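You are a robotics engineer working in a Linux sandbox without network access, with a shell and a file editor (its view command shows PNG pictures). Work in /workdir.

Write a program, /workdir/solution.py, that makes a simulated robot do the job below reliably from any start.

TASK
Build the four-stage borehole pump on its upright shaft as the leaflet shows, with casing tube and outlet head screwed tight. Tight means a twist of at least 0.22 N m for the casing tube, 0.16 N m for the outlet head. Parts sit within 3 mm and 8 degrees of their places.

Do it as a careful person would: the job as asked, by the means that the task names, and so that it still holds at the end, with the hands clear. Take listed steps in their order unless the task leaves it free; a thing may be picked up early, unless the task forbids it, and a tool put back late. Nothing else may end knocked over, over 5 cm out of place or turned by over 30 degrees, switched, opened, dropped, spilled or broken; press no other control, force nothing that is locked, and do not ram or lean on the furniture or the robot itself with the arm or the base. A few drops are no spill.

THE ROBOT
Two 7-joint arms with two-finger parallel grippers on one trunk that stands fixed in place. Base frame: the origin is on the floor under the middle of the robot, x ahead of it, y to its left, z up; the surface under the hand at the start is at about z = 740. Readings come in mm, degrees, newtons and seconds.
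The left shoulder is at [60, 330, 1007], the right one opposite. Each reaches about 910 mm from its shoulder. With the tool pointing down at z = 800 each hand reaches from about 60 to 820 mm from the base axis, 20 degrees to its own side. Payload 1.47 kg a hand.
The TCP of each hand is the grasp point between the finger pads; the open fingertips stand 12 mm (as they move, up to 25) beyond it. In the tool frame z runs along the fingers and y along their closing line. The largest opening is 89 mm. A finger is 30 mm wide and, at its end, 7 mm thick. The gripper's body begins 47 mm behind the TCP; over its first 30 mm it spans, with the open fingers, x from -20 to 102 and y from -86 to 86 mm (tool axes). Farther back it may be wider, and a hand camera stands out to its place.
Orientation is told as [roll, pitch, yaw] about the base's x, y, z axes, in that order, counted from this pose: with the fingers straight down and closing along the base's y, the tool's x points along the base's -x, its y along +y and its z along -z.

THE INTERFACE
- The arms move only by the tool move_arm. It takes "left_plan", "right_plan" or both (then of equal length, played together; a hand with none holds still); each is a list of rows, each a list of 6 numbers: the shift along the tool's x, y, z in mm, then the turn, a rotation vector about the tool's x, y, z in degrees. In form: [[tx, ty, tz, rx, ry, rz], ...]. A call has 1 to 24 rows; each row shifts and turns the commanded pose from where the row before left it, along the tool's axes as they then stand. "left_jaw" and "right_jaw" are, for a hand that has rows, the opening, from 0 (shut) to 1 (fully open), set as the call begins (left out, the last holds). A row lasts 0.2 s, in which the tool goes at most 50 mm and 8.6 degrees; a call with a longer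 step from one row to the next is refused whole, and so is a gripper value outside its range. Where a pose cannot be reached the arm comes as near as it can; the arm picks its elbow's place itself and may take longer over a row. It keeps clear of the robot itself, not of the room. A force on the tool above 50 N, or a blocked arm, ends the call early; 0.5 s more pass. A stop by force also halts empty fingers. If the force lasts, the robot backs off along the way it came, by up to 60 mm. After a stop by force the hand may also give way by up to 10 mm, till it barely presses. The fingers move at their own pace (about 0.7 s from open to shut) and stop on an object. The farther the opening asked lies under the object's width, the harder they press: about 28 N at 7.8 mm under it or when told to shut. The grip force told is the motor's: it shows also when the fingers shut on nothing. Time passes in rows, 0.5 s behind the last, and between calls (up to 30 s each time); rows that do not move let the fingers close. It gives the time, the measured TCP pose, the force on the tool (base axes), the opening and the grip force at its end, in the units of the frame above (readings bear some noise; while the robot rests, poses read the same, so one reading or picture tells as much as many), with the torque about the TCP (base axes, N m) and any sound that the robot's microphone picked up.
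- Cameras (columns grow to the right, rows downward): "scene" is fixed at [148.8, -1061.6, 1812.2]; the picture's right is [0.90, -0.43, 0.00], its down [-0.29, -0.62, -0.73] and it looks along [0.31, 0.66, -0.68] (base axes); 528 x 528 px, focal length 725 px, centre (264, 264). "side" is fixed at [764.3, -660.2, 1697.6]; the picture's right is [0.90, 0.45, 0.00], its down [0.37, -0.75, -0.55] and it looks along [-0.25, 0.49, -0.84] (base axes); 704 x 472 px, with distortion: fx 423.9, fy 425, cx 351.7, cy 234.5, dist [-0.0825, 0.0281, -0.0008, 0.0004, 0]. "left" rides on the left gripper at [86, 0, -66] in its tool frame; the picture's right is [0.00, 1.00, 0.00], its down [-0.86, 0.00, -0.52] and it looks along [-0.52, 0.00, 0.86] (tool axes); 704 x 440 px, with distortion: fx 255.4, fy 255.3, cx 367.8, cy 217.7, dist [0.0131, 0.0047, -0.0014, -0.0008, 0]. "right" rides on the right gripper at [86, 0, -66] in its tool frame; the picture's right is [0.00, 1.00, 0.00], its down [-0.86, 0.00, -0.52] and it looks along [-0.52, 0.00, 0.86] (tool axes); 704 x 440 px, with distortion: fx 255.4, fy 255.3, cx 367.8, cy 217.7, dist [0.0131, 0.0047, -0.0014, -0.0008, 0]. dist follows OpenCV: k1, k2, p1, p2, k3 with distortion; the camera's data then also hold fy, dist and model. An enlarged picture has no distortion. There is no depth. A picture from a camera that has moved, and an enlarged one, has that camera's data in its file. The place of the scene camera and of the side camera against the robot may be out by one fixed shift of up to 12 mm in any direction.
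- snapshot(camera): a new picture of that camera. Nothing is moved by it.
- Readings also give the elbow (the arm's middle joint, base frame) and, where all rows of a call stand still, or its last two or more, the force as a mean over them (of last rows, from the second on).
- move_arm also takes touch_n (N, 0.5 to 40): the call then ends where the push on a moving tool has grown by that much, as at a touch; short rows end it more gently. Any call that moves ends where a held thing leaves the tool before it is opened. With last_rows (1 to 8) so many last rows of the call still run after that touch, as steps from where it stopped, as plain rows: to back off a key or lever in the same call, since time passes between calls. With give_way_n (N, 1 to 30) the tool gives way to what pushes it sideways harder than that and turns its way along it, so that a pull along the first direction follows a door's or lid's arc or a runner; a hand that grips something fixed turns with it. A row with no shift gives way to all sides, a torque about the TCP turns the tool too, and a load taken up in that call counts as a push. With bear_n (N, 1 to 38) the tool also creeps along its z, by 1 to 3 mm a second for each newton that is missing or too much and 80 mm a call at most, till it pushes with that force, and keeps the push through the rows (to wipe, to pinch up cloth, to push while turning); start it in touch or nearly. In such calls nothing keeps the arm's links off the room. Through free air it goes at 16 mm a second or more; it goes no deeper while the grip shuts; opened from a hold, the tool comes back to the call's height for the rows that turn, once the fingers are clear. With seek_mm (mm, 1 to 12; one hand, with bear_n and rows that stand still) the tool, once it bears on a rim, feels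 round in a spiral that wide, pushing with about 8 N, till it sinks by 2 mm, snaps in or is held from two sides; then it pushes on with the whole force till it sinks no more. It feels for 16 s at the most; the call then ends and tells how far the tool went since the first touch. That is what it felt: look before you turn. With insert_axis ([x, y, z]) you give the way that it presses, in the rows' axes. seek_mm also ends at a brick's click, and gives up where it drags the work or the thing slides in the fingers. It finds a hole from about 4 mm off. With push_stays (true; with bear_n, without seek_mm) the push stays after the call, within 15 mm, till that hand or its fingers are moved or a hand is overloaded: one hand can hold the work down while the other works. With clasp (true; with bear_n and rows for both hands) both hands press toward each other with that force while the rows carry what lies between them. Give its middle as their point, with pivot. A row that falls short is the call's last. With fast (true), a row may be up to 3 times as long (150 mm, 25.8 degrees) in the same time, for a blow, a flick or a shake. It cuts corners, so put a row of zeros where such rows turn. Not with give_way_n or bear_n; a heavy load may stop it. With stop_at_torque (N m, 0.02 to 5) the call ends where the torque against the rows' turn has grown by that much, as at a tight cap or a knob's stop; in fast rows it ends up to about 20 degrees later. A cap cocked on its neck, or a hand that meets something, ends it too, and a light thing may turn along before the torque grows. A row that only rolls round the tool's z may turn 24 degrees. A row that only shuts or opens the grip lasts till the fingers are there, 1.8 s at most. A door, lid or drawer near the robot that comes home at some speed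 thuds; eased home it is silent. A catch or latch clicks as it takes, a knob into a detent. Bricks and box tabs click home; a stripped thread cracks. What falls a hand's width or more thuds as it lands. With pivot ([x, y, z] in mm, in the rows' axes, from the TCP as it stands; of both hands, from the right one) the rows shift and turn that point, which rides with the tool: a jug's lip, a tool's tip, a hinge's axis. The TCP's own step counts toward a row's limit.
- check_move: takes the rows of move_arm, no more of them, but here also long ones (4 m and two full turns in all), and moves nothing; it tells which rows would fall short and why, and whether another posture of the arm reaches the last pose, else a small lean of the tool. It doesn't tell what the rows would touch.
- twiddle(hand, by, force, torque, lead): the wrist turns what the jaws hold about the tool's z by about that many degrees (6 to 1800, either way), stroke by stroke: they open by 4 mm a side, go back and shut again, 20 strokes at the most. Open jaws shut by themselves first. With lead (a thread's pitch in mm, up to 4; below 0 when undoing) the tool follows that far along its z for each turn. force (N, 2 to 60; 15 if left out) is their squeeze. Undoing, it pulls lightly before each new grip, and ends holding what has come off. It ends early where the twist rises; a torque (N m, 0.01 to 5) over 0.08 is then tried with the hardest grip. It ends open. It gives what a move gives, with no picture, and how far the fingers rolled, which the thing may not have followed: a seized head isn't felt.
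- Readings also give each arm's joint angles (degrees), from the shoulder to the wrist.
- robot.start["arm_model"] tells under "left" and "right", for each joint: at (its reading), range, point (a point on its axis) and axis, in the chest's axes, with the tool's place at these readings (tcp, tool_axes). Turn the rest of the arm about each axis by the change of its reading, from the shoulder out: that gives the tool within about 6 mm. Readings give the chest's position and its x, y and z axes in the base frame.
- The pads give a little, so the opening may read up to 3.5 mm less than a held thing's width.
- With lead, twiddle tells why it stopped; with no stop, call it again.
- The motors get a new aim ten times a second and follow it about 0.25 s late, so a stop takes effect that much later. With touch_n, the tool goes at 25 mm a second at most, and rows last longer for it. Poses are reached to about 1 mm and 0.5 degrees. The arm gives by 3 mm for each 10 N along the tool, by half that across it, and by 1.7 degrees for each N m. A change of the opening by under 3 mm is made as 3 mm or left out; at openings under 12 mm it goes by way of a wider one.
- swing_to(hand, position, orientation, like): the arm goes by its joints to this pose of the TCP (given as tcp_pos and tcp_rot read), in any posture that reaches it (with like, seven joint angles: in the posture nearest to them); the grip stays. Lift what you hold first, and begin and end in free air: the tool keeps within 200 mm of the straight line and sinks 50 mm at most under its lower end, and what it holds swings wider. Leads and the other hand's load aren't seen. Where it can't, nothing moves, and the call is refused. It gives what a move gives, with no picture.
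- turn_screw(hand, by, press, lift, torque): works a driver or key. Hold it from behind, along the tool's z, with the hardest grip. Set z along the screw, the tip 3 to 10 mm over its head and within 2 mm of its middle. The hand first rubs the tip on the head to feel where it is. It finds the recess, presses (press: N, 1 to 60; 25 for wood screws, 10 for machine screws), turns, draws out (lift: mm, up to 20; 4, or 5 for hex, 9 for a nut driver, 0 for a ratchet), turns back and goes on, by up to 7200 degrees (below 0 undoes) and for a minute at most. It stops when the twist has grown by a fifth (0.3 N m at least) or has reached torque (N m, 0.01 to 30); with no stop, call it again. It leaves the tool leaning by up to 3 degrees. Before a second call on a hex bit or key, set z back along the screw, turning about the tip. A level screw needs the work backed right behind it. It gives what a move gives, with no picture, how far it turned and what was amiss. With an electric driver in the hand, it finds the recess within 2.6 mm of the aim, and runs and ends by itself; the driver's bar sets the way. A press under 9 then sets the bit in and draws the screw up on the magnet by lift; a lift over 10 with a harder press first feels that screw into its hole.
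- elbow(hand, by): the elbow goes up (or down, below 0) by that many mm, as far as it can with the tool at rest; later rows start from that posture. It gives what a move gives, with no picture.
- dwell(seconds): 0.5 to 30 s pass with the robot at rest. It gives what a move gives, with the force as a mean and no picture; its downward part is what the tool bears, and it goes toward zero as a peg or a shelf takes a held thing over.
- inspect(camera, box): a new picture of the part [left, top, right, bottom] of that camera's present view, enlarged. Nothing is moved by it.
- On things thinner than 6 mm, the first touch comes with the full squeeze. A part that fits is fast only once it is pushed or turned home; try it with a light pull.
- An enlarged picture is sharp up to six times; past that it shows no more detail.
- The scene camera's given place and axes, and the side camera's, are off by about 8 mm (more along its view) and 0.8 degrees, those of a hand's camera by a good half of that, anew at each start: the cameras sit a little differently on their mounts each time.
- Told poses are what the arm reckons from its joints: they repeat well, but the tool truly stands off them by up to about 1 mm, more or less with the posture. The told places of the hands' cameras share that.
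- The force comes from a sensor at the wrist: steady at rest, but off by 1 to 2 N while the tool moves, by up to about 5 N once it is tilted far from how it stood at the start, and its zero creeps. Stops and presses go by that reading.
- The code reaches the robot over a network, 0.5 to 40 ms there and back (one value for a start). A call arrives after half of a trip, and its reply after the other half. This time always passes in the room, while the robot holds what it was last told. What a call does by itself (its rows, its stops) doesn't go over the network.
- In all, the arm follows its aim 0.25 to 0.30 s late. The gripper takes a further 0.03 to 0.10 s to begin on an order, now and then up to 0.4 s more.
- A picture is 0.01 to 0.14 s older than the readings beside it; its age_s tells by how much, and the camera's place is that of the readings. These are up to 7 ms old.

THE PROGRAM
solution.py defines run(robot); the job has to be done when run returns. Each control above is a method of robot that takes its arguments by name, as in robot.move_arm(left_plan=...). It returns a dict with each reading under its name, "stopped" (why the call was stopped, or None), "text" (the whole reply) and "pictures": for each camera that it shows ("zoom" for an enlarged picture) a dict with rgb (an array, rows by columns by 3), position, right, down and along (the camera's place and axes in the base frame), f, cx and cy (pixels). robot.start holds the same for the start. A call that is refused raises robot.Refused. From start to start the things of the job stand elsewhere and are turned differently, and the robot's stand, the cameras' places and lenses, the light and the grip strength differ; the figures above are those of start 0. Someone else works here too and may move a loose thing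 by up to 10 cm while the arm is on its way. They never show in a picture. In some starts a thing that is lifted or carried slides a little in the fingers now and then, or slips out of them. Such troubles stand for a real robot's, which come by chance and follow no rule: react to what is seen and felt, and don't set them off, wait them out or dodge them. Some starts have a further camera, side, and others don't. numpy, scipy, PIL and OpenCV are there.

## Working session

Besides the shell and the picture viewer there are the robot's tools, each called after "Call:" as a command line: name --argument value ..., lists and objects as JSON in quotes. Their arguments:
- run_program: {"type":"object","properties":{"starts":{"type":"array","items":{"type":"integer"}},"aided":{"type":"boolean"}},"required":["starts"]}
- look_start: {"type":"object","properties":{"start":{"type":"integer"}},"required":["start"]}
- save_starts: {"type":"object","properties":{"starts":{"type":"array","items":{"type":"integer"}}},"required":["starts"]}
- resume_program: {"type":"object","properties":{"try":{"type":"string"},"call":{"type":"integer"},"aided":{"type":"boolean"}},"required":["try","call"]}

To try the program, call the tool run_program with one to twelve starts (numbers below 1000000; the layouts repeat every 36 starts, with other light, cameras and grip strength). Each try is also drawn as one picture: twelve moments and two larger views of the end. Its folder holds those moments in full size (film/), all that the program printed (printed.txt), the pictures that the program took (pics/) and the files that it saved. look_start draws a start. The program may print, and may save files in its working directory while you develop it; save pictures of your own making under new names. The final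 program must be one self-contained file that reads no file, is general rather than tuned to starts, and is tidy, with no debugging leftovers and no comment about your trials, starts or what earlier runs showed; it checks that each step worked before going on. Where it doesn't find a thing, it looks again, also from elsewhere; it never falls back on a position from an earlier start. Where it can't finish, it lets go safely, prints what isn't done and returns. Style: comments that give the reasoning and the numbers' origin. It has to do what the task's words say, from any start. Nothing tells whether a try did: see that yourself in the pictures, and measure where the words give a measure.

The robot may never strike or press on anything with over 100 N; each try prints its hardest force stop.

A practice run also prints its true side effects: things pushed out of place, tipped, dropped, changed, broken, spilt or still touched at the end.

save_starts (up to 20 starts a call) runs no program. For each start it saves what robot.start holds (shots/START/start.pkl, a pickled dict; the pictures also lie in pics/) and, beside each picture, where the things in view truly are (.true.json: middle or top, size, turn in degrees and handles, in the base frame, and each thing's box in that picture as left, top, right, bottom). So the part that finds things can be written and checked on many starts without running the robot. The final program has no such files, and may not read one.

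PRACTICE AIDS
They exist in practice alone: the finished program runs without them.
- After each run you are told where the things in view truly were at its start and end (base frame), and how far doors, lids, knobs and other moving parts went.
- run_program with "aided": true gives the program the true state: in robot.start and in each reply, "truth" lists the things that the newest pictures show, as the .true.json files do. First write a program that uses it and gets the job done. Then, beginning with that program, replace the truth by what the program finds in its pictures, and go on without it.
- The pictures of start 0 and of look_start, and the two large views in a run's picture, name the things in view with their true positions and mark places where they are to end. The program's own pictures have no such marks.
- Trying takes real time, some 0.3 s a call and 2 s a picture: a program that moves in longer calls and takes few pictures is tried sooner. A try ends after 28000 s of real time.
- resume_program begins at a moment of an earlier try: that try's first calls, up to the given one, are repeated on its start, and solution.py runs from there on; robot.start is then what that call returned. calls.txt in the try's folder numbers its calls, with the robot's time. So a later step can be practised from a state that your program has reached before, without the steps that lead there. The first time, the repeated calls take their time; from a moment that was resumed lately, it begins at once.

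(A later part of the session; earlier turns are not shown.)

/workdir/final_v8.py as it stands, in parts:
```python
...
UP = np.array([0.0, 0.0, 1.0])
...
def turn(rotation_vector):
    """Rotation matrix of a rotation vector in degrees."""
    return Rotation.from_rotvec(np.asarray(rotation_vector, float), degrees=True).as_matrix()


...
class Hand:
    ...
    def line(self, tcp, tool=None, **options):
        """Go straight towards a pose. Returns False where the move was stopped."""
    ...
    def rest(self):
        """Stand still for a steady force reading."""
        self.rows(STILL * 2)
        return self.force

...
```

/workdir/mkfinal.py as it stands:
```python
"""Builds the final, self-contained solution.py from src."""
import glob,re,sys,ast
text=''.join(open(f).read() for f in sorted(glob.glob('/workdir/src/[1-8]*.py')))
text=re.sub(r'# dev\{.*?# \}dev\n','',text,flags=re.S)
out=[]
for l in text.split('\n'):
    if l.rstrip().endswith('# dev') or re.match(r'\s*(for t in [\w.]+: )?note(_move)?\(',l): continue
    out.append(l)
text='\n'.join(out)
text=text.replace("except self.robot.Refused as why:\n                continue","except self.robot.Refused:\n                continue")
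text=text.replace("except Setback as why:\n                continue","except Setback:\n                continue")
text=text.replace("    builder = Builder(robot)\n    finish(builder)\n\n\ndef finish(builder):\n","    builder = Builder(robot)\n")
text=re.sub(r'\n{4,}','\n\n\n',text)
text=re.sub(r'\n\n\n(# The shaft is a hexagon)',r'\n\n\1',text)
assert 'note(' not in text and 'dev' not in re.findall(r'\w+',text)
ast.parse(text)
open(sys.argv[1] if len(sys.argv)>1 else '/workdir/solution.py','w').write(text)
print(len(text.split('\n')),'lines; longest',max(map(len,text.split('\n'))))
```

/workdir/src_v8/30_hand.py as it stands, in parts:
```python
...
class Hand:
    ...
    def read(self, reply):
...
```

```bash
cd /workdir; for r in 071 072 073 074; do echo == $r; tail -30 runs/${r}_start94/printed.txt | cut -c1-260; done; cat dev.py | head -120
```

```text
== 071
fit the thrust spacer: it does not go home
The head finds no thread, so the tube is upside down
fit the outlet head: it slipped out of the fingers
== 072
894.1 [615.0, 40.0, 918.1] [-0.1, 0.2, -0.1] [-0.01, -0.02, 0.02] 74.2 0.0 -720.0 None
943.6 [614.5, 39.8, 924.3] [0.1, 0.2, -2.4] [-0.02, 0.0, 0.01] 59.0 26.3 -710.0 it has come off its thread and is still held
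t: 943.6
left_tcp_pos: [380.3, 450.0, 1100.7]
left_tcp_rot: [0.1, 14.8, -159.9]
left_contact_force: [0.9, -0.4, 0.4]
left_ft_torque: [0.04, 0.15, 0.02]
left_grip_width: 88.9
left_finger_force: 0.0
left_joint angles: [-20.2, -38.7, -0.4, 133.0, -0.1, 70.8, -0.4]
left_elbow: [-74.0, 280.8, 1269.1]
right_tcp_pos: [614.5, 39.8, 924.3]
right_tcp_rot: [-0.4, 0.2, 24.9]
right_contact_force: [0.1, 0.2, -2.4]
right_ft_torque: [-0.02, 0.0, 0.01]
right_grip_width: 59.0
right_finger_force: 26.3
right_joint angles: [15.6, 48.1, 33.7, 59.7, -25.3, 79.0, -159.9]
right_elbow: [289.8, -235.0, 1169.9]
chest position: [0.2, -0.0, 1007.0]
chest axes: [[1.0, 0.0, -0.0001], [0.0, 1.0, 0.0], [0.0001, 0.0, 1.0]]
fingers rolled: -710.0
strokes: 5
stopped: it has come off its thread and is still held
944.7 [614.8, 39.6, 927.6] [-0.1, 0.3, -2.4] [-0.03, -0.01, 0.01] 59.0 26.0 None None
945.9 [614.7, 39.4, 930.7] [0.0, 0.2, -2.5] [-0.01, 0.0, 0.01] 59.0 26.1 None None
947.0 [614.2, 39.8, 933.4] [-0.1, 0.1, -2.5] [0.0, -0.03, 0.02] 59.0 26.0 None None
948.2 [614.3, 39.9, 936.4] [-0.1, 0.1, -2.4] [0.0, -0.02, 0.01] 59.0 25.8 None None
949.3 [614.2, 39.4, 939.8] [0.0, 0.3, -2.4] [-0.03, -0.01, 0.01] 59.0 25.9 None None
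950.5 [614.5, 39.5, 943.1] [0.0, 0.4, -2.5] [-0.05, -0.01, 0.01] 59.0 25.5 None None
== 073
off [616.4  39.3 924.1] [0.3 0.4 0.3] [-0.05  0.03  0.02] 74.2 
shut [614.4  37.3 925.5] [ 0.3 -0.2  0.2] [0.01 0.01 0.07] 59.8 
up [614.3  37.5 925.6] [ 0.  -0.3 -2.4] [ 0.01 -0.01  0.07] 59.8 
up [613.9  36.8 927.7] [ 0.1  0.2 -2.6] [ 0.06 -0.09  0.02] 59.8 
up [614.1  37.5 929.1] [-0.4 -0.2 -2.5] [ 0.01 -0.05  0.02] 59.8 
turn [614.6  37.2 929. ] [-0.2 -0.3 -2.6] [ 0.01 -0.02  0.04] 59.8 
turn [615.3  37.2 929.1] [-0.1 -0.1 -2.6] [ 0.   -0.02  0.04] 59.8 
turn [616.4  37.2 929. ] [-0.1 -0.3 -2.6] [-0.05 -0.01  0.04] 59.8 
turn [616.6  36.9 929.1] [ 0.  -0.2 -2.6] [-0.01  0.    0.03] 59.8 
turn [616.9  37.5 928.9] [ 0.3  0.  -2.4] [-0.04  0.01  0.06] 59.8 
lift [617.3  37.5 980.1] [ 0.2  0.  -2.7] [-0.02  0.03  0.05] 59.8 
== 074
t: 960.6
left_tcp_pos: [380.3, 450.0, 1100.8]
left_tcp_rot: [0.1, 14.9, -159.9]
left_contact_force: [1.3, -0.3, 0.4]
left_ft_torque: [0.03, 0.19, 0.02]
left_grip_width: 88.9
left_finger_force: 0.0
left_joint angles: [-20.2, -38.7, -0.4, 133.0, -0.1, 70.8, -0.4]
left_elbow: [-74.0, 280.8, 1269.1]
right_tcp_pos: [610.2, 41.1, 924.4]
right_tcp_rot: [0.3, 44.0, 165.2]
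right_contact_force: [-1.2, 0.6, 0.4]
right_ft_torque: [-0.06, -0.08, 0.04]
right_grip_width: 59.8
right_finger_force: 25.7
right_joint angles: [54.3, 27.8, -14.4, 98.8, -50.3, 40.0, 93.7]
right_elbow: [176.1, -190.0, 1242.9]
right joints allow a turn about the tool's z of: [150.0, -270.0]
chest position: [0.3, -0.0, 1007.0]
chest axes: [[1.0, 0.0, -0.0001], [0.0, 1.0, 0.0], [0.0001, 0.0, 1.0]]
stopped in row 1 (right hand): the force on the tool changed by as much as was asked; the commanded pose now lies on the row's line, as far along as the tool got
stopped [611.2  40.9 926.8] [-0.8 -0.9  0.7] [0.13 0.1  0.1 ] 59.8 
turn [610.7  40.9 926.8] [-1.1 -0.2 -2.4] [ 0.08 -0.11  0.09] 59.8 
turn [610.7  40.  926.7] [-1.1 -0.1 -2.4] [ 0.07 -0.11  0.07] 59.8 
turn [611.1  39.5 926.9] [-1.1 -0.2 -2.4] [ 0.07 -0.1   0.06] 59.8 
turn [611.4  39.3 926.4] [-1.1 -0.3 -2.4] [ 0.09 -0.1   0.07] 59.8 
turn [611.6  38.2 926.2] [-1.  -0.2 -2.6] [ 0.07 -0.15  0.04] 59.8 
turn [612.   38.1 926.4] [-1.  -0.3 -2.6] [ 0.06 -0.12  0.04] 59.8 
lift [612.1  37.6 975.5] [-1.1 -0.4 -2.5] [ 0.06 -0.14  0.03] 59.8 
import glob
for _f in sorted(glob.glob('/workdir/src/[1-8]*.py')): exec(compile(open(_f).read(),_f,'exec'))
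import json,time,pickle,os
def pic(f):
    j=json.load(open(f[:-4]+'.json'));j['rgb']=cv2.imread(f)[...,::-1].copy();return j
def load(f,fix=np.zeros(6),wood=np.array([150.,125,105])):
    return View(pic(f),fix,wood)
class Fake:
    Refused=ValueError
    def __init__(s,n=0):
        s.start=pickle.load(open(f'/workdir/shots/{n}/start.pkl','rb'))
def truth(s):
    names={}
    for f in glob.glob(f'/workdir/shots/{s}/pics/*.true.json'):
        for t in json.load(open(f))['things']:
            names[(t['name'],tuple(t['centre']))]=t
    return list(names.values())
np.set_printoptions(precision=2,suppress=True,linewidth=200)
def bench_of(s):
    f=Fake(s);B=Bench([Hand(f,'right'),Hand(f,'left')])
    T,B.axis,B.leaflet,B.fixtures=pickle.load(open(f'/workdir/map{s}.pkl','rb'))
    K={k.name:k for k in LOOSE_KINDS};B.things=[Thing(K[n],p,UP.copy() if h is None else level(h)) for n,p,h in T];return B
import re
def calib(d):
    o={}
    for l in open(d+'/log.txt'):
        if l.startswith('calibrated'):
            a=re.findall(r'\[.*?\]',l);o[l.split()[1]]=(np.array(eval(a[0])),np.array(eval(a[1])))
    return o
class Counting:
    """counts the calls, so that checkpoints know their number"""
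    def __init__(s,robot,n=0): s.r=robot;s.n=n;s.start=robot.start;s.Refused=robot.Refused
    def __getattr__(s,k):
        f=getattr(s.r,k)
        def g(**a):
            o=f(**a);s.n+=1
            return o
        return g
import io
class _P(pickle.Pickler):
    def persistent_id(s,o):
        if isinstance(o,Counting): return ('robot',)
        if isinstance(o,Kind): return ('kind',o.name)
        if isinstance(o,type) and globals().get(o.__name__) is o and o.__module__ not in ('numpy',): return ('cls',o.__name__)
def checkpoint(b,tag):
    r=b.hands[0].robot
    with open(f'ck_{tag}_{r.n}.pkl','wb') as f: _P(f).dump(freeze(b))
    note('CHECKPOINT',tag,r.n)
def freeze(b):
    B=dict(b.bench.__dict__);B.pop('hands');B['things']=[dict(t.__dict__) for t in B['things']];B['lifted']=[]
    return dict(hands=[{k:v for k,v in h.__dict__.items() if k not in('chain','camera','grip')} for h in b.hands],cams=[{k:(v if k!='rgb' else v.shape) for k,v in h.camera.items()} for h in b.hands],grips=[h.grip and h.grip.__dict__ for h in b.hands],chains=[h.chain.__dict__ for h in b.hands],bench=B,b={k:v for k,v in b.__dict__.items() if k not in('hands','bench')})
def restore(robot,path):
    path=sorted(glob.glob(path),key=lambda p:int(p[:-4].split('_')[-1]))[0]
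    r=Counting(robot,int(path[:-4].split('_')[-1]))
    class U(pickle.Unpickler):
        def persistent_load(s,p):
            if p[0]=='robot': return r
            if p[0]=='kind': return next(k for k in globals().values() if isinstance(k,Kind) and k.name==p[1])
            return globals()[p[1]]
    d=U(open(path,'rb')).load()
    b=Builder.__new__(Builder);b.__dict__.update(d['b']);b.hands=[]
    for h,c,cam,g in zip(d['hands'],d['chains'],d['cams'],d['grips']):
        H=Hand.__new__(Hand);H.__dict__.update(h);H.chain=Chain.__new__(Chain);H.chain.__dict__.update(c);b.hands.append(H)
        H.camera=dict(cam,rgb=np.zeros(cam['rgb'],np.uint8));H.grip=g and Grip(**g)
    if 'steps' in d['b']:
        n=len(STEPS)-len(b.__dict__.pop('steps'));b.loose=bool(b.loose);b.unwanted=b.undone=0
        d['bench'].pop('stack_top');d['bench']['stack']=list(STEPS[:n])
        if n>18 and not b.loose: d['bench']['stack'][18]=(TUBE,51.6-4.3)
        for t in d['bench']['things']:
            h=t.pop('heading');t['axis']=UP.copy() if h is None else level(h)
    b.bench=Bench(b.hands);b.bench.__dict__.update(d['bench']);b.bench.things=[Thing(**{k:v for k,v in t.items() if k!='bad'}) for t in d['bench']['things']]
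    return b
def resumed(robot,path):
    b=restore(robot,path)
    st=robot.start
    if 'right_tcp_pos' not in st: st=robot.dwell(seconds=0.5)
    for h in b.hands: h.read(st);h.aim=h.tcp,h.tool
    return b

def which(robot):
    return min(range(20),key=lambda n:np.linalg.norm(np.array(Fake(n).start['right_tcp_pos'])-robot.start['right_tcp_pos']))

def dropping(seed,p,kinds=None):
    """fault injection: now and then a carried part is let go half way"""
    rng=np.random.default_rng(seed);orig=Hand.rows
    def rows(s,rows,opening=None,**o):
        if s.grip and not o and opening is None and len(rows)>=2 and any(map(any,rows)) and rng.random()<(p if kinds is None else kinds.get(s.grip.kind,p)):
            k=int(rng.integers(1,len(rows)));orig(s,rows[:k]);g=s.grip
            note('INJECT',g.kind.name,s.bottom())
            s.grip=None;s.aim=s.tcp,s.tool
            orig(s,STILL,min(g.width+14,88));s.grip=g;orig(s,STILL,0.)
            return
        orig(s,rows,opening,**o)
    Hand.rows=rows
```

```bash
cd /workdir; cat > solution.py <<'EOF'
import numpy as np
from scipy.spatial.transform import Rotation as R
H0=np.diag([-1.,1,-1])
def run(robot):
    st=robot.start
    print(st['text'])
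    h=min(('left','right'),key=lambda n:st[n+'_grip_width'])
    def tool(r): return R.from_euler('xyz',r[h+'_tcp_rot'],degrees=True).as_matrix()@H0
    def show(w,r): print(w,r[h+'_tcp_pos'],r[h+'_tcp_rot'],r[h+'_contact_force'],r[h+'_ft_torque'],r[h+'_grip_width'],(r['stopped'] or '')[:60])
    r=robot.dwell(seconds=0.5);show('rest',r)
    axis=np.array([565.,-60,0])
    def up(r,d):
        T=tool(r);r=robot.move_arm(**{h+'_plan':[[*(T.T@[0,0,d]).tolist(),0,0,0],[0]*6,[0]*6]});show('up%g'%d,r);return r
    def spin(r,a):
        T=tool(r);p=np.array(r[h+'_tcp_pos']);s=R.from_euler('z',a,degrees=True).as_matrix()
        q=axis+s@(p-axis)
        r=robot.move_arm(**{h+'_plan':[[*(T.T@(q-p)).tolist(),*(T.T@[0,0,a]).tolist()],[0]*6,[0]*6]});show('spin%g'%a,r);return r
    for i in range(3):
        if r[h+'_contact_force'][2]<-8: break
        r=up(r,1)
    for i in range(8): r=spin(r,8)
    for i in range(5):
        if r[h+'_contact_force'][2]<-8: break
        r=up(r,2)
EOF
```

```text
(no output)
```

Call:
resume_program --try "077_start114" --call 511

```text
start 114: the program ran to its end; ended at 1066 s after 17 calls; force stops 0; side effects: bore casing is still touched; picture: runs/078_start114/film.png
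truly, at the start (base frame, mm): strainer ring middle [646.0, 156.0, 753.0], turned 6.0 degrees; thrust spacer middle [470.0, -176.0, 746.0], turned 81.0 degrees; stage cup middle [668.0, 13.0, 748.0], turned 115.0 degrees; stage impeller middle [511.0, 132.0, 750.0], turned -152.0 degrees; stage diffuser middle [580.0, -295.0, 746.0], turned 27.0 degrees; stage cup middle [765.0, -135.0, 748.0], turned -17.0 degrees; stage impeller middle [760.0, -22.0, 750.0], turned -29.0 degrees; stage diffuser middle [782.0, -390.0, 746.0], turned -103.0 degrees; stage cup middle [462.0, 230.0, 748.0], turned 15.0 degrees; stage impeller middle [547.0, -161.0, 750.0], turned 162.0 degrees; stage diffuser middle [370.0, -182.0, 746.0], turned 152.0 degrees; stage cup middle [748.0, 299.0, 748.0], turned -57.0 degrees; stage impeller middle [447.0, -224.0, 750.0], turned 88.0 degrees; stage diffuser middle [688.0, -251.0, 746.0], turned -122.0 degrees; bearing sleeve middle [714.0, 104.0, 745.0], turned 19.0 degrees; bearing spider middle [623.0, 279.0, 749.0], turned -61.0 degrees
truly, at the end (base frame, mm): strainer ring middle [565.0, -59.0, 775.0], turned -14.0 degrees; thrust spacer middle [565.0, -60.0, 794.0], turned 60.0 degrees; stage cup middle [565.0, -60.0, 871.0], turned 126.0 degrees; stage impeller middle [565.0, -60.0, 877.0], turned 152.0 degrees; stage diffuser middle [566.0, -60.0, 838.0], turned 63.0 degrees; stage cup middle [566.0, -60.0, 805.0], turned 4.0 degrees; stage impeller middle [565.0, -60.0, 811.0], turned 31.0 degrees; stage diffuser middle [566.0, -60.0, 816.0], turned -81.0 degrees; stage cup middle [566.0, -60.0, 827.0], turned 8.0 degrees; stage impeller middle [565.0, -60.0, 833.0], turned 153.0 degrees; stage diffuser middle [565.0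, -60.0, 882.0], turned -174.0 degrees; stage cup middle [566.0, -60.0, 849.0], turned -91.0 degrees; stage impeller middle [565.0, -60.0, 855.0], turned 94.0 degrees; stage diffuser middle [566.0, -60.0, 860.0], turned -94.0 degrees; bearing sleeve middle [565.0, -60.0, 893.0], turned 12.0 degrees; bearing spider middle [565.0, -60.0, 894.0], turned -24.0 degrees
t: 1046.8
left_tcp_pos: [564.1, -56.4, 925.7]
left_tcp_rot: [0.0, 44.0, 97.5]
left_contact_force: [-2.4, 1.0, 0.6]
left_mean force: [-1.74, 0.88, 0.6]
left_ft_torque: [-0.04, 0.01, -0.02]
left_grip_width: 59.1
left_finger_force: 25.8
left_joint angles: [16.9, 21.4, 14.8, 108.0, 55.3, 35.4, -95.2]
left_elbow: [203.9, 272.1, 1261.0]
right_tcp_pos: [380.3, -449.9, 1100.4]
right_tcp_rot: [0.0, 15.2, 160.0]
right_contact_force: [1.2, -0.5, -0.5]
right_mean force: [1.23, -0.43, -0.53]
right_ft_torque: [0.09, 0.18, -0.01]
right_grip_width: 88.8
right_finger_force: 0.0
right_joint angles: [-20.7, -39.0, 0.1, 133.4, 0.2, 70.4, -0.8]
right_elbow: [-74.1, -278.9, 1268.1]
left joints allow a turn about the tool's z of: [80.0, -270.0]
chest position: [0.1, 0.0, 1007.0]
chest axes: [[1.0, 0.0, 0.0001], [0.0, 1.0, 0.0], [-0.0001, 0.0, 1.0]]
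rest [564.1, -56.4, 925.7] [0.0, 44.0, 97.5] [-2.6, 0.9, 0.6] [-0.02, -0.02, 0.0] 59.1 
up1 [564.1, -56.4, 925.7] [0.0, 44.0, 97.4] [-2.4, 0.6, -1.3] [-0.05, -0.02, -0.03] 59.1 
up1 [564.1, -56.5, 925.7] [0.0, 43.9, 97.4] [-2.4, 0.7, -3.6] [-0.08, -0.02, -0.04] 59.1 
up1 [565.3, -56.5, 928.5] [0.2, 44.0, 97.6] [-0.5, 0.1, -2.3] [-0.04, 0.07, -0.03] 59.1 
spin8 [564.6, -56.2, 927.6] [0.1, 44.0, 105.4] [-0.3, 0.4, -2.2] [0.0, 0.05, -0.03] 59.1 
spin8 [564.3, -56.3, 928.0] [-0.1, 44.1, 113.5] [0.0, 0.1, -2.2] [0.02, 0.03, -0.03] 59.1 
spin8 [563.8, -56.8, 927.8] [0.2, 44.0, 121.7] [-0.2, 0.3, -2.2] [0.0, 0.0, -0.01] 59.1 
spin8 [562.7, -56.9, 928.2] [-0.2, 44.1, 129.1] [-0.3, 0.6, -2.2] [0.0, 0.0, -0.03] 59.1 
spin8 [562.8, -57.2, 927.4] [0.0, 43.8, 137.5] [-0.5, 0.5, -1.6] [0.03, 0.02, -0.01] 59.1 
spin8 [562.0, -57.2, 928.1] [-0.3, 44.0, 145.3] [-0.6, 0.5, -1.7] [0.02, 0.01, -0.02] 59.1 
spin8 [562.0, -57.6, 927.5] [-0.2, 43.8, 153.1] [-1.4, 0.9, -1.8] [0.05, 0.1, -0.03] 59.1 
spin8 [561.5, -58.1, 927.8] [-0.2, 43.9, 161.2] [-1.6, 1.2, -1.6] [0.06, 0.15, -0.05] 59.1 
up2 [561.4, -58.1, 930.1] [-0.1, 44.1, 161.3] [-0.8, 0.6, -1.6] [0.0, 0.02, -0.05] 59.1 
up2 [561.8, -58.0, 932.0] [-0.1, 44.1, 161.2] [-1.4, 0.5, -1.5] [0.04, 0.02, -0.01] 59.1 
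up2 [561.8, -58.2, 933.8] [-0.1, 44.1, 161.2] [-1.0, 0.6, -1.7] [0.0, 0.03, -0.05] 59.1 
up2 [562.3, -58.2, 935.7] [-0.2, 44.1, 161.2] [-1.0, 0.7, -1.8] [-0.01, -0.01, -0.05] 59.1 
up2 [561.2, -58.3, 937.5] [-0.2, 44.1, 161.2] [-1.1, 0.4, -1.9] [0.01, -0.04, -0.02] 59.1
```

```bash
cd /workdir; cp solution.py probe1.py; cp final_v8.py solution.py
```

```text
(no output)
```

```bash
cd /workdir; python - <<'EOF'
s=open('probe1.py').read()
s=s[:s.index("    for i in range(3):")].replace("    print(st['text'])\n","").replace("r=robot.dwell(seconds=0.5);show('rest',r)","r=st;show('start',r)")
s+='''    T=tool(r);p=np.array(r[h+'_tcp_pos']);S=R.from_euler('z',16,degrees=True).as_matrix()
    q=axis+S@(p-axis)+[0,0,2];sp=T.T@[0,0,16.]
    rows=[[*((T@R.from_rotvec(sp*i/2,degrees=True).as_matrix()).T@(q-p)/2).tolist(),*(sp/2).tolist()] for i in range(2)]
    r=robot.move_arm(**{h+'_plan':rows});show('turn',r)
    T=tool(r)
    r=robot.move_arm(**{h+'_plan':[[*(T.T@[0,0,35.]).tolist(),0,0,0]]*4},touch_n=12);show('lift',r)
    print(r['text'].split('\\n')[-3:])
    if r['stopped']:
        r=robot.dwell(seconds=0.5);show('rest',r)
        for i in range(4):
            if r[h+'_contact_force'][2]<-8: break
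            r=up(r,1)
        for i in range(6): r=spin(r,8)
        T=tool(r)
        r=robot.move_arm(**{h+'_plan':[[*(T.T@[0,0,35.]).tolist(),0,0,0]]*4},touch_n=12);show('lift',r)
'''
open('solution.py','w').write(s)
EOF
```

```text
(no output)
```

Call:
resume_program --try "077_start114" --call 511

```text
start 114: the program ran to its end; ended at 1067 s after 14 calls; force stops 0; side effects: bore casing is still touched; picture: runs/079_start114/film.png
truly, at the start (base frame, mm): strainer ring middle [646.0, 156.0, 753.0], turned 6.0 degrees; thrust spacer middle [470.0, -176.0, 746.0], turned 81.0 degrees; stage cup middle [668.0, 13.0, 748.0], turned 115.0 degrees; stage impeller middle [511.0, 132.0, 750.0], turned -152.0 degrees; stage diffuser middle [580.0, -295.0, 746.0], turned 27.0 degrees; stage cup middle [765.0, -135.0, 748.0], turned -17.0 degrees; stage impeller middle [760.0, -22.0, 750.0], turned -29.0 degrees; stage diffuser middle [782.0, -390.0, 746.0], turned -103.0 degrees; stage cup middle [462.0, 230.0, 748.0], turned 15.0 degrees; stage impeller middle [547.0, -161.0, 750.0], turned 162.0 degrees; stage diffuser middle [370.0, -182.0, 746.0], turned 152.0 degrees; stage cup middle [748.0, 299.0, 748.0], turned -57.0 degrees; stage impeller middle [447.0, -224.0, 750.0], turned 88.0 degrees; stage diffuser middle [688.0, -251.0, 746.0], turned -122.0 degrees; bearing sleeve middle [714.0, 104.0, 745.0], turned 19.0 degrees; bearing spider middle [623.0, 279.0, 749.0], turned -61.0 degrees
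truly, at the end (base frame, mm): strainer ring middle [565.0, -59.0, 775.0], turned -14.0 degrees; stage cup middle [566.0, -61.0, 871.0], turned 122.0 degrees; stage diffuser middle [566.0, -61.0, 838.0], turned 61.0 degrees; stage cup middle [565.0, -60.0, 805.0], turned 3.0 degrees; stage diffuser middle [565.0, -60.0, 816.0], turned -82.0 degrees; stage cup middle [565.0, -61.0, 827.0], turned 6.0 degrees; stage diffuser middle [565.0, -61.0, 882.0], turned -177.0 degrees; stage cup middle [565.0, -61.0, 849.0], turned -93.0 degrees; stage diffuser middle [566.0, -61.0, 860.0], turned -96.0 degrees; bearing spider middle [565.0, -61.0, 894.0], turned -27.0 degrees; valve seat middle [565.0, -61.0, 907.0], turned -45.0 degrees; valve poppet middle [566.0, -61.0, 915.0], turned -75.0 degrees; casing tube middle [565.0, -60.0, 1006.0], turned -163.0 degrees; outlet head middle [701.0, -198.0, 761.0], turned 101.0 degrees; wing nut middle [561.0, -771.0, 930.0], turned -90.0 degrees; leaflet middle [923.0, -5.0, 873.0], turned -90.0 degrees
start [564.1, -56.4, 925.7] [0.0, 44.0, 97.5] [-2.4, 1.0, 0.6] [-0.04, 0.01, -0.02] 59.1 
turn [563.3, -56.4, 926.0] [0.1, 43.9, 112.4] [-0.7, 0.4, -3.2] [0.03, -0.02, -0.6] 59.6 
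lift [563.4, -56.7, 925.2] [0.1, 44.0, 112.8] [-1.1, 0.8, -3.8] [-0.05, 0.09, -0.18] 59.6 stopped in row 1 (left hand): the force on the tool changed 
['chest position: [0.2, 0.0, 1007.0]', 'chest axes: [[1.0, 0.0, 0.0], [0.0, 1.0, 0.0], [0.0, 0.0, 1.0]]', "stopped in row 1 (left hand): the force on the tool changed by as much as was asked; the commanded pose now lies on the row's line, as far along as the tool got"]
rest [563.4, -56.8, 925.2] [0.1, 44.0, 112.8] [-2.8, 1.7, -3.2] [0.02, 0.02, -0.29] 59.6 
up1 [563.4, -56.8, 925.2] [0.2, 43.9, 112.8] [-2.5, 1.2, -4.6] [0.03, -0.02, -0.3] 59.6 
up1 [564.8, -56.8, 928.4] [0.3, 44.0, 113.5] [-1.0, 0.1, -2.0] [-0.09, 0.09, -0.01] 59.6 
up1 [564.1, -56.8, 928.4] [0.1, 44.0, 113.3] [-0.3, 0.4, -2.2] [0.0, 0.0, -0.01] 59.6 
up1 [564.5, -57.0, 930.1] [0.1, 44.0, 113.3] [-0.3, 0.6, -2.4] [-0.04, -0.01, -0.01] 59.6 
spin8 [563.9, -57.1, 929.3] [-0.1, 44.0, 121.1] [-0.7, 0.4, -2.1] [-0.01, -0.02, 0.0] 59.6 
spin8 [563.5, -57.5, 929.5] [0.1, 43.8, 129.5] [-0.3, 0.3, -1.9] [0.03, 0.02, -0.01] 59.6 
spin8 [563.3, -57.0, 929.8] [-0.1, 44.0, 137.5] [-0.8, 0.9, -1.7] [-0.03, -0.03, -0.02] 59.6 
spin8 [562.5, -57.2, 929.1] [0.0, 44.0, 145.3] [-1.1, 0.4, -1.7] [0.0, 0.06, -0.02] 59.6 
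spin8 [562.2, -57.9, 929.4] [0.1, 43.8, 153.6] [-1.1, 0.7, -1.6] [0.1, 0.02, 0.0] 59.6 
spin8 [561.7, -58.2, 929.2] [0.2, 43.9, 161.4] [-1.2, 0.8, -1.2] [0.07, 0.09, -0.03] 59.6 
lift [561.6, -58.4, 1070.2] [0.3, 44.0, 161.5] [-0.9, 0.6, -1.5] [-0.01, 0.01, -0.05] 59.6
```

```bash
cd /workdir; cp solution.py probe2.py; cp final_v8.py solution.py
```

```text
(no output)
```

```bash
cd /workdir; cmp solution.py final_v8.py && echo "solution.py is the final build"; diff -rq src src_v8; grep -n -B3 -A10 "Having been let go" src/55_stack.py
```

```text
solution.py is the final build
340-        hand.take(Grip(kind, kind.width, foot, axis, upward))
341-        bench.lifted = [Thing(kind, bench.axis, hand.tool @ hand.grip.axis, sure=True)]
342-        if kind in TIGHT:
343:            # Having been let go, it may have caught the start of its thread; a little turn back frees it.
344-            back = turn(16 * UP)
345-            hand.line(bench.axis + back @ (hand.aim[0] - bench.axis) + 2 * UP, back @ hand.aim[1])
346-        # Slowly, so that nothing under it is dragged along.
347-        if not hand.line(hand.aim[0] + (bench.top() + 5 - height) * UP, touch_n=2 * TOUCH):
348-            hand.jaws(hand.opening + 10)
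349-            bench.stack.append((kind, height))
350-            self.unwanted += 1
351-            raise Setback("it does not come off")
352-        self.clear_hands()
353-
```

```bash
cd /workdir; python - <<'EOF'
p='src/55_stack.py';s=open(p).read()
old='''            # Having been let go, it may have caught the start of its thread; a little turn back frees it.
            back = turn(16 * UP)
            hand.line(bench.axis + back @ (hand.aim[0] - bench.axis) + 2 * UP, back @ hand.aim[1])
'''
new='''            # Having been let go, it may have caught the start of its thread. A steady pull frees it, or else
            # a little turn back under that pull; the arm's give makes some 2 N of each millimetre.
            for _ in range(4):
                hand.line(hand.aim[0] + UP)
                hand.rest()
            back = turn(16 * UP)
            hand.line(bench.axis + back @ (hand.aim[0] - bench.axis), back @ hand.aim[1])
'''
assert old in s;open(p,'w').write(s.replace(old,new))
EOF
python mkfinal.py && cp solution.py final_v9.py && cp -r src src_v9 && diff final_v8.py solution.py; python -c "import solution"
```

```text
1843 lines; longest 120
1821c1821,1825
<             # Having been let go, it may have caught the start of its thread; a little turn back frees it.
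---
>             # Having been let go, it may have caught the start of its thread. A steady pull frees it, or else
>             # a little turn back under that pull; the arm's give makes some 2 N of each millimetre.
>             for _ in range(4):
>                 hand.line(hand.aim[0] + UP)
>                 hand.rest()
1823c1827
<             hand.line(bench.axis + back @ (hand.aim[0] - bench.axis) + 2 * UP, back @ hand.aim[1])
---
>             hand.line(bench.axis + back @ (hand.aim[0] - bench.axis), back @ hand.aim[1])
```

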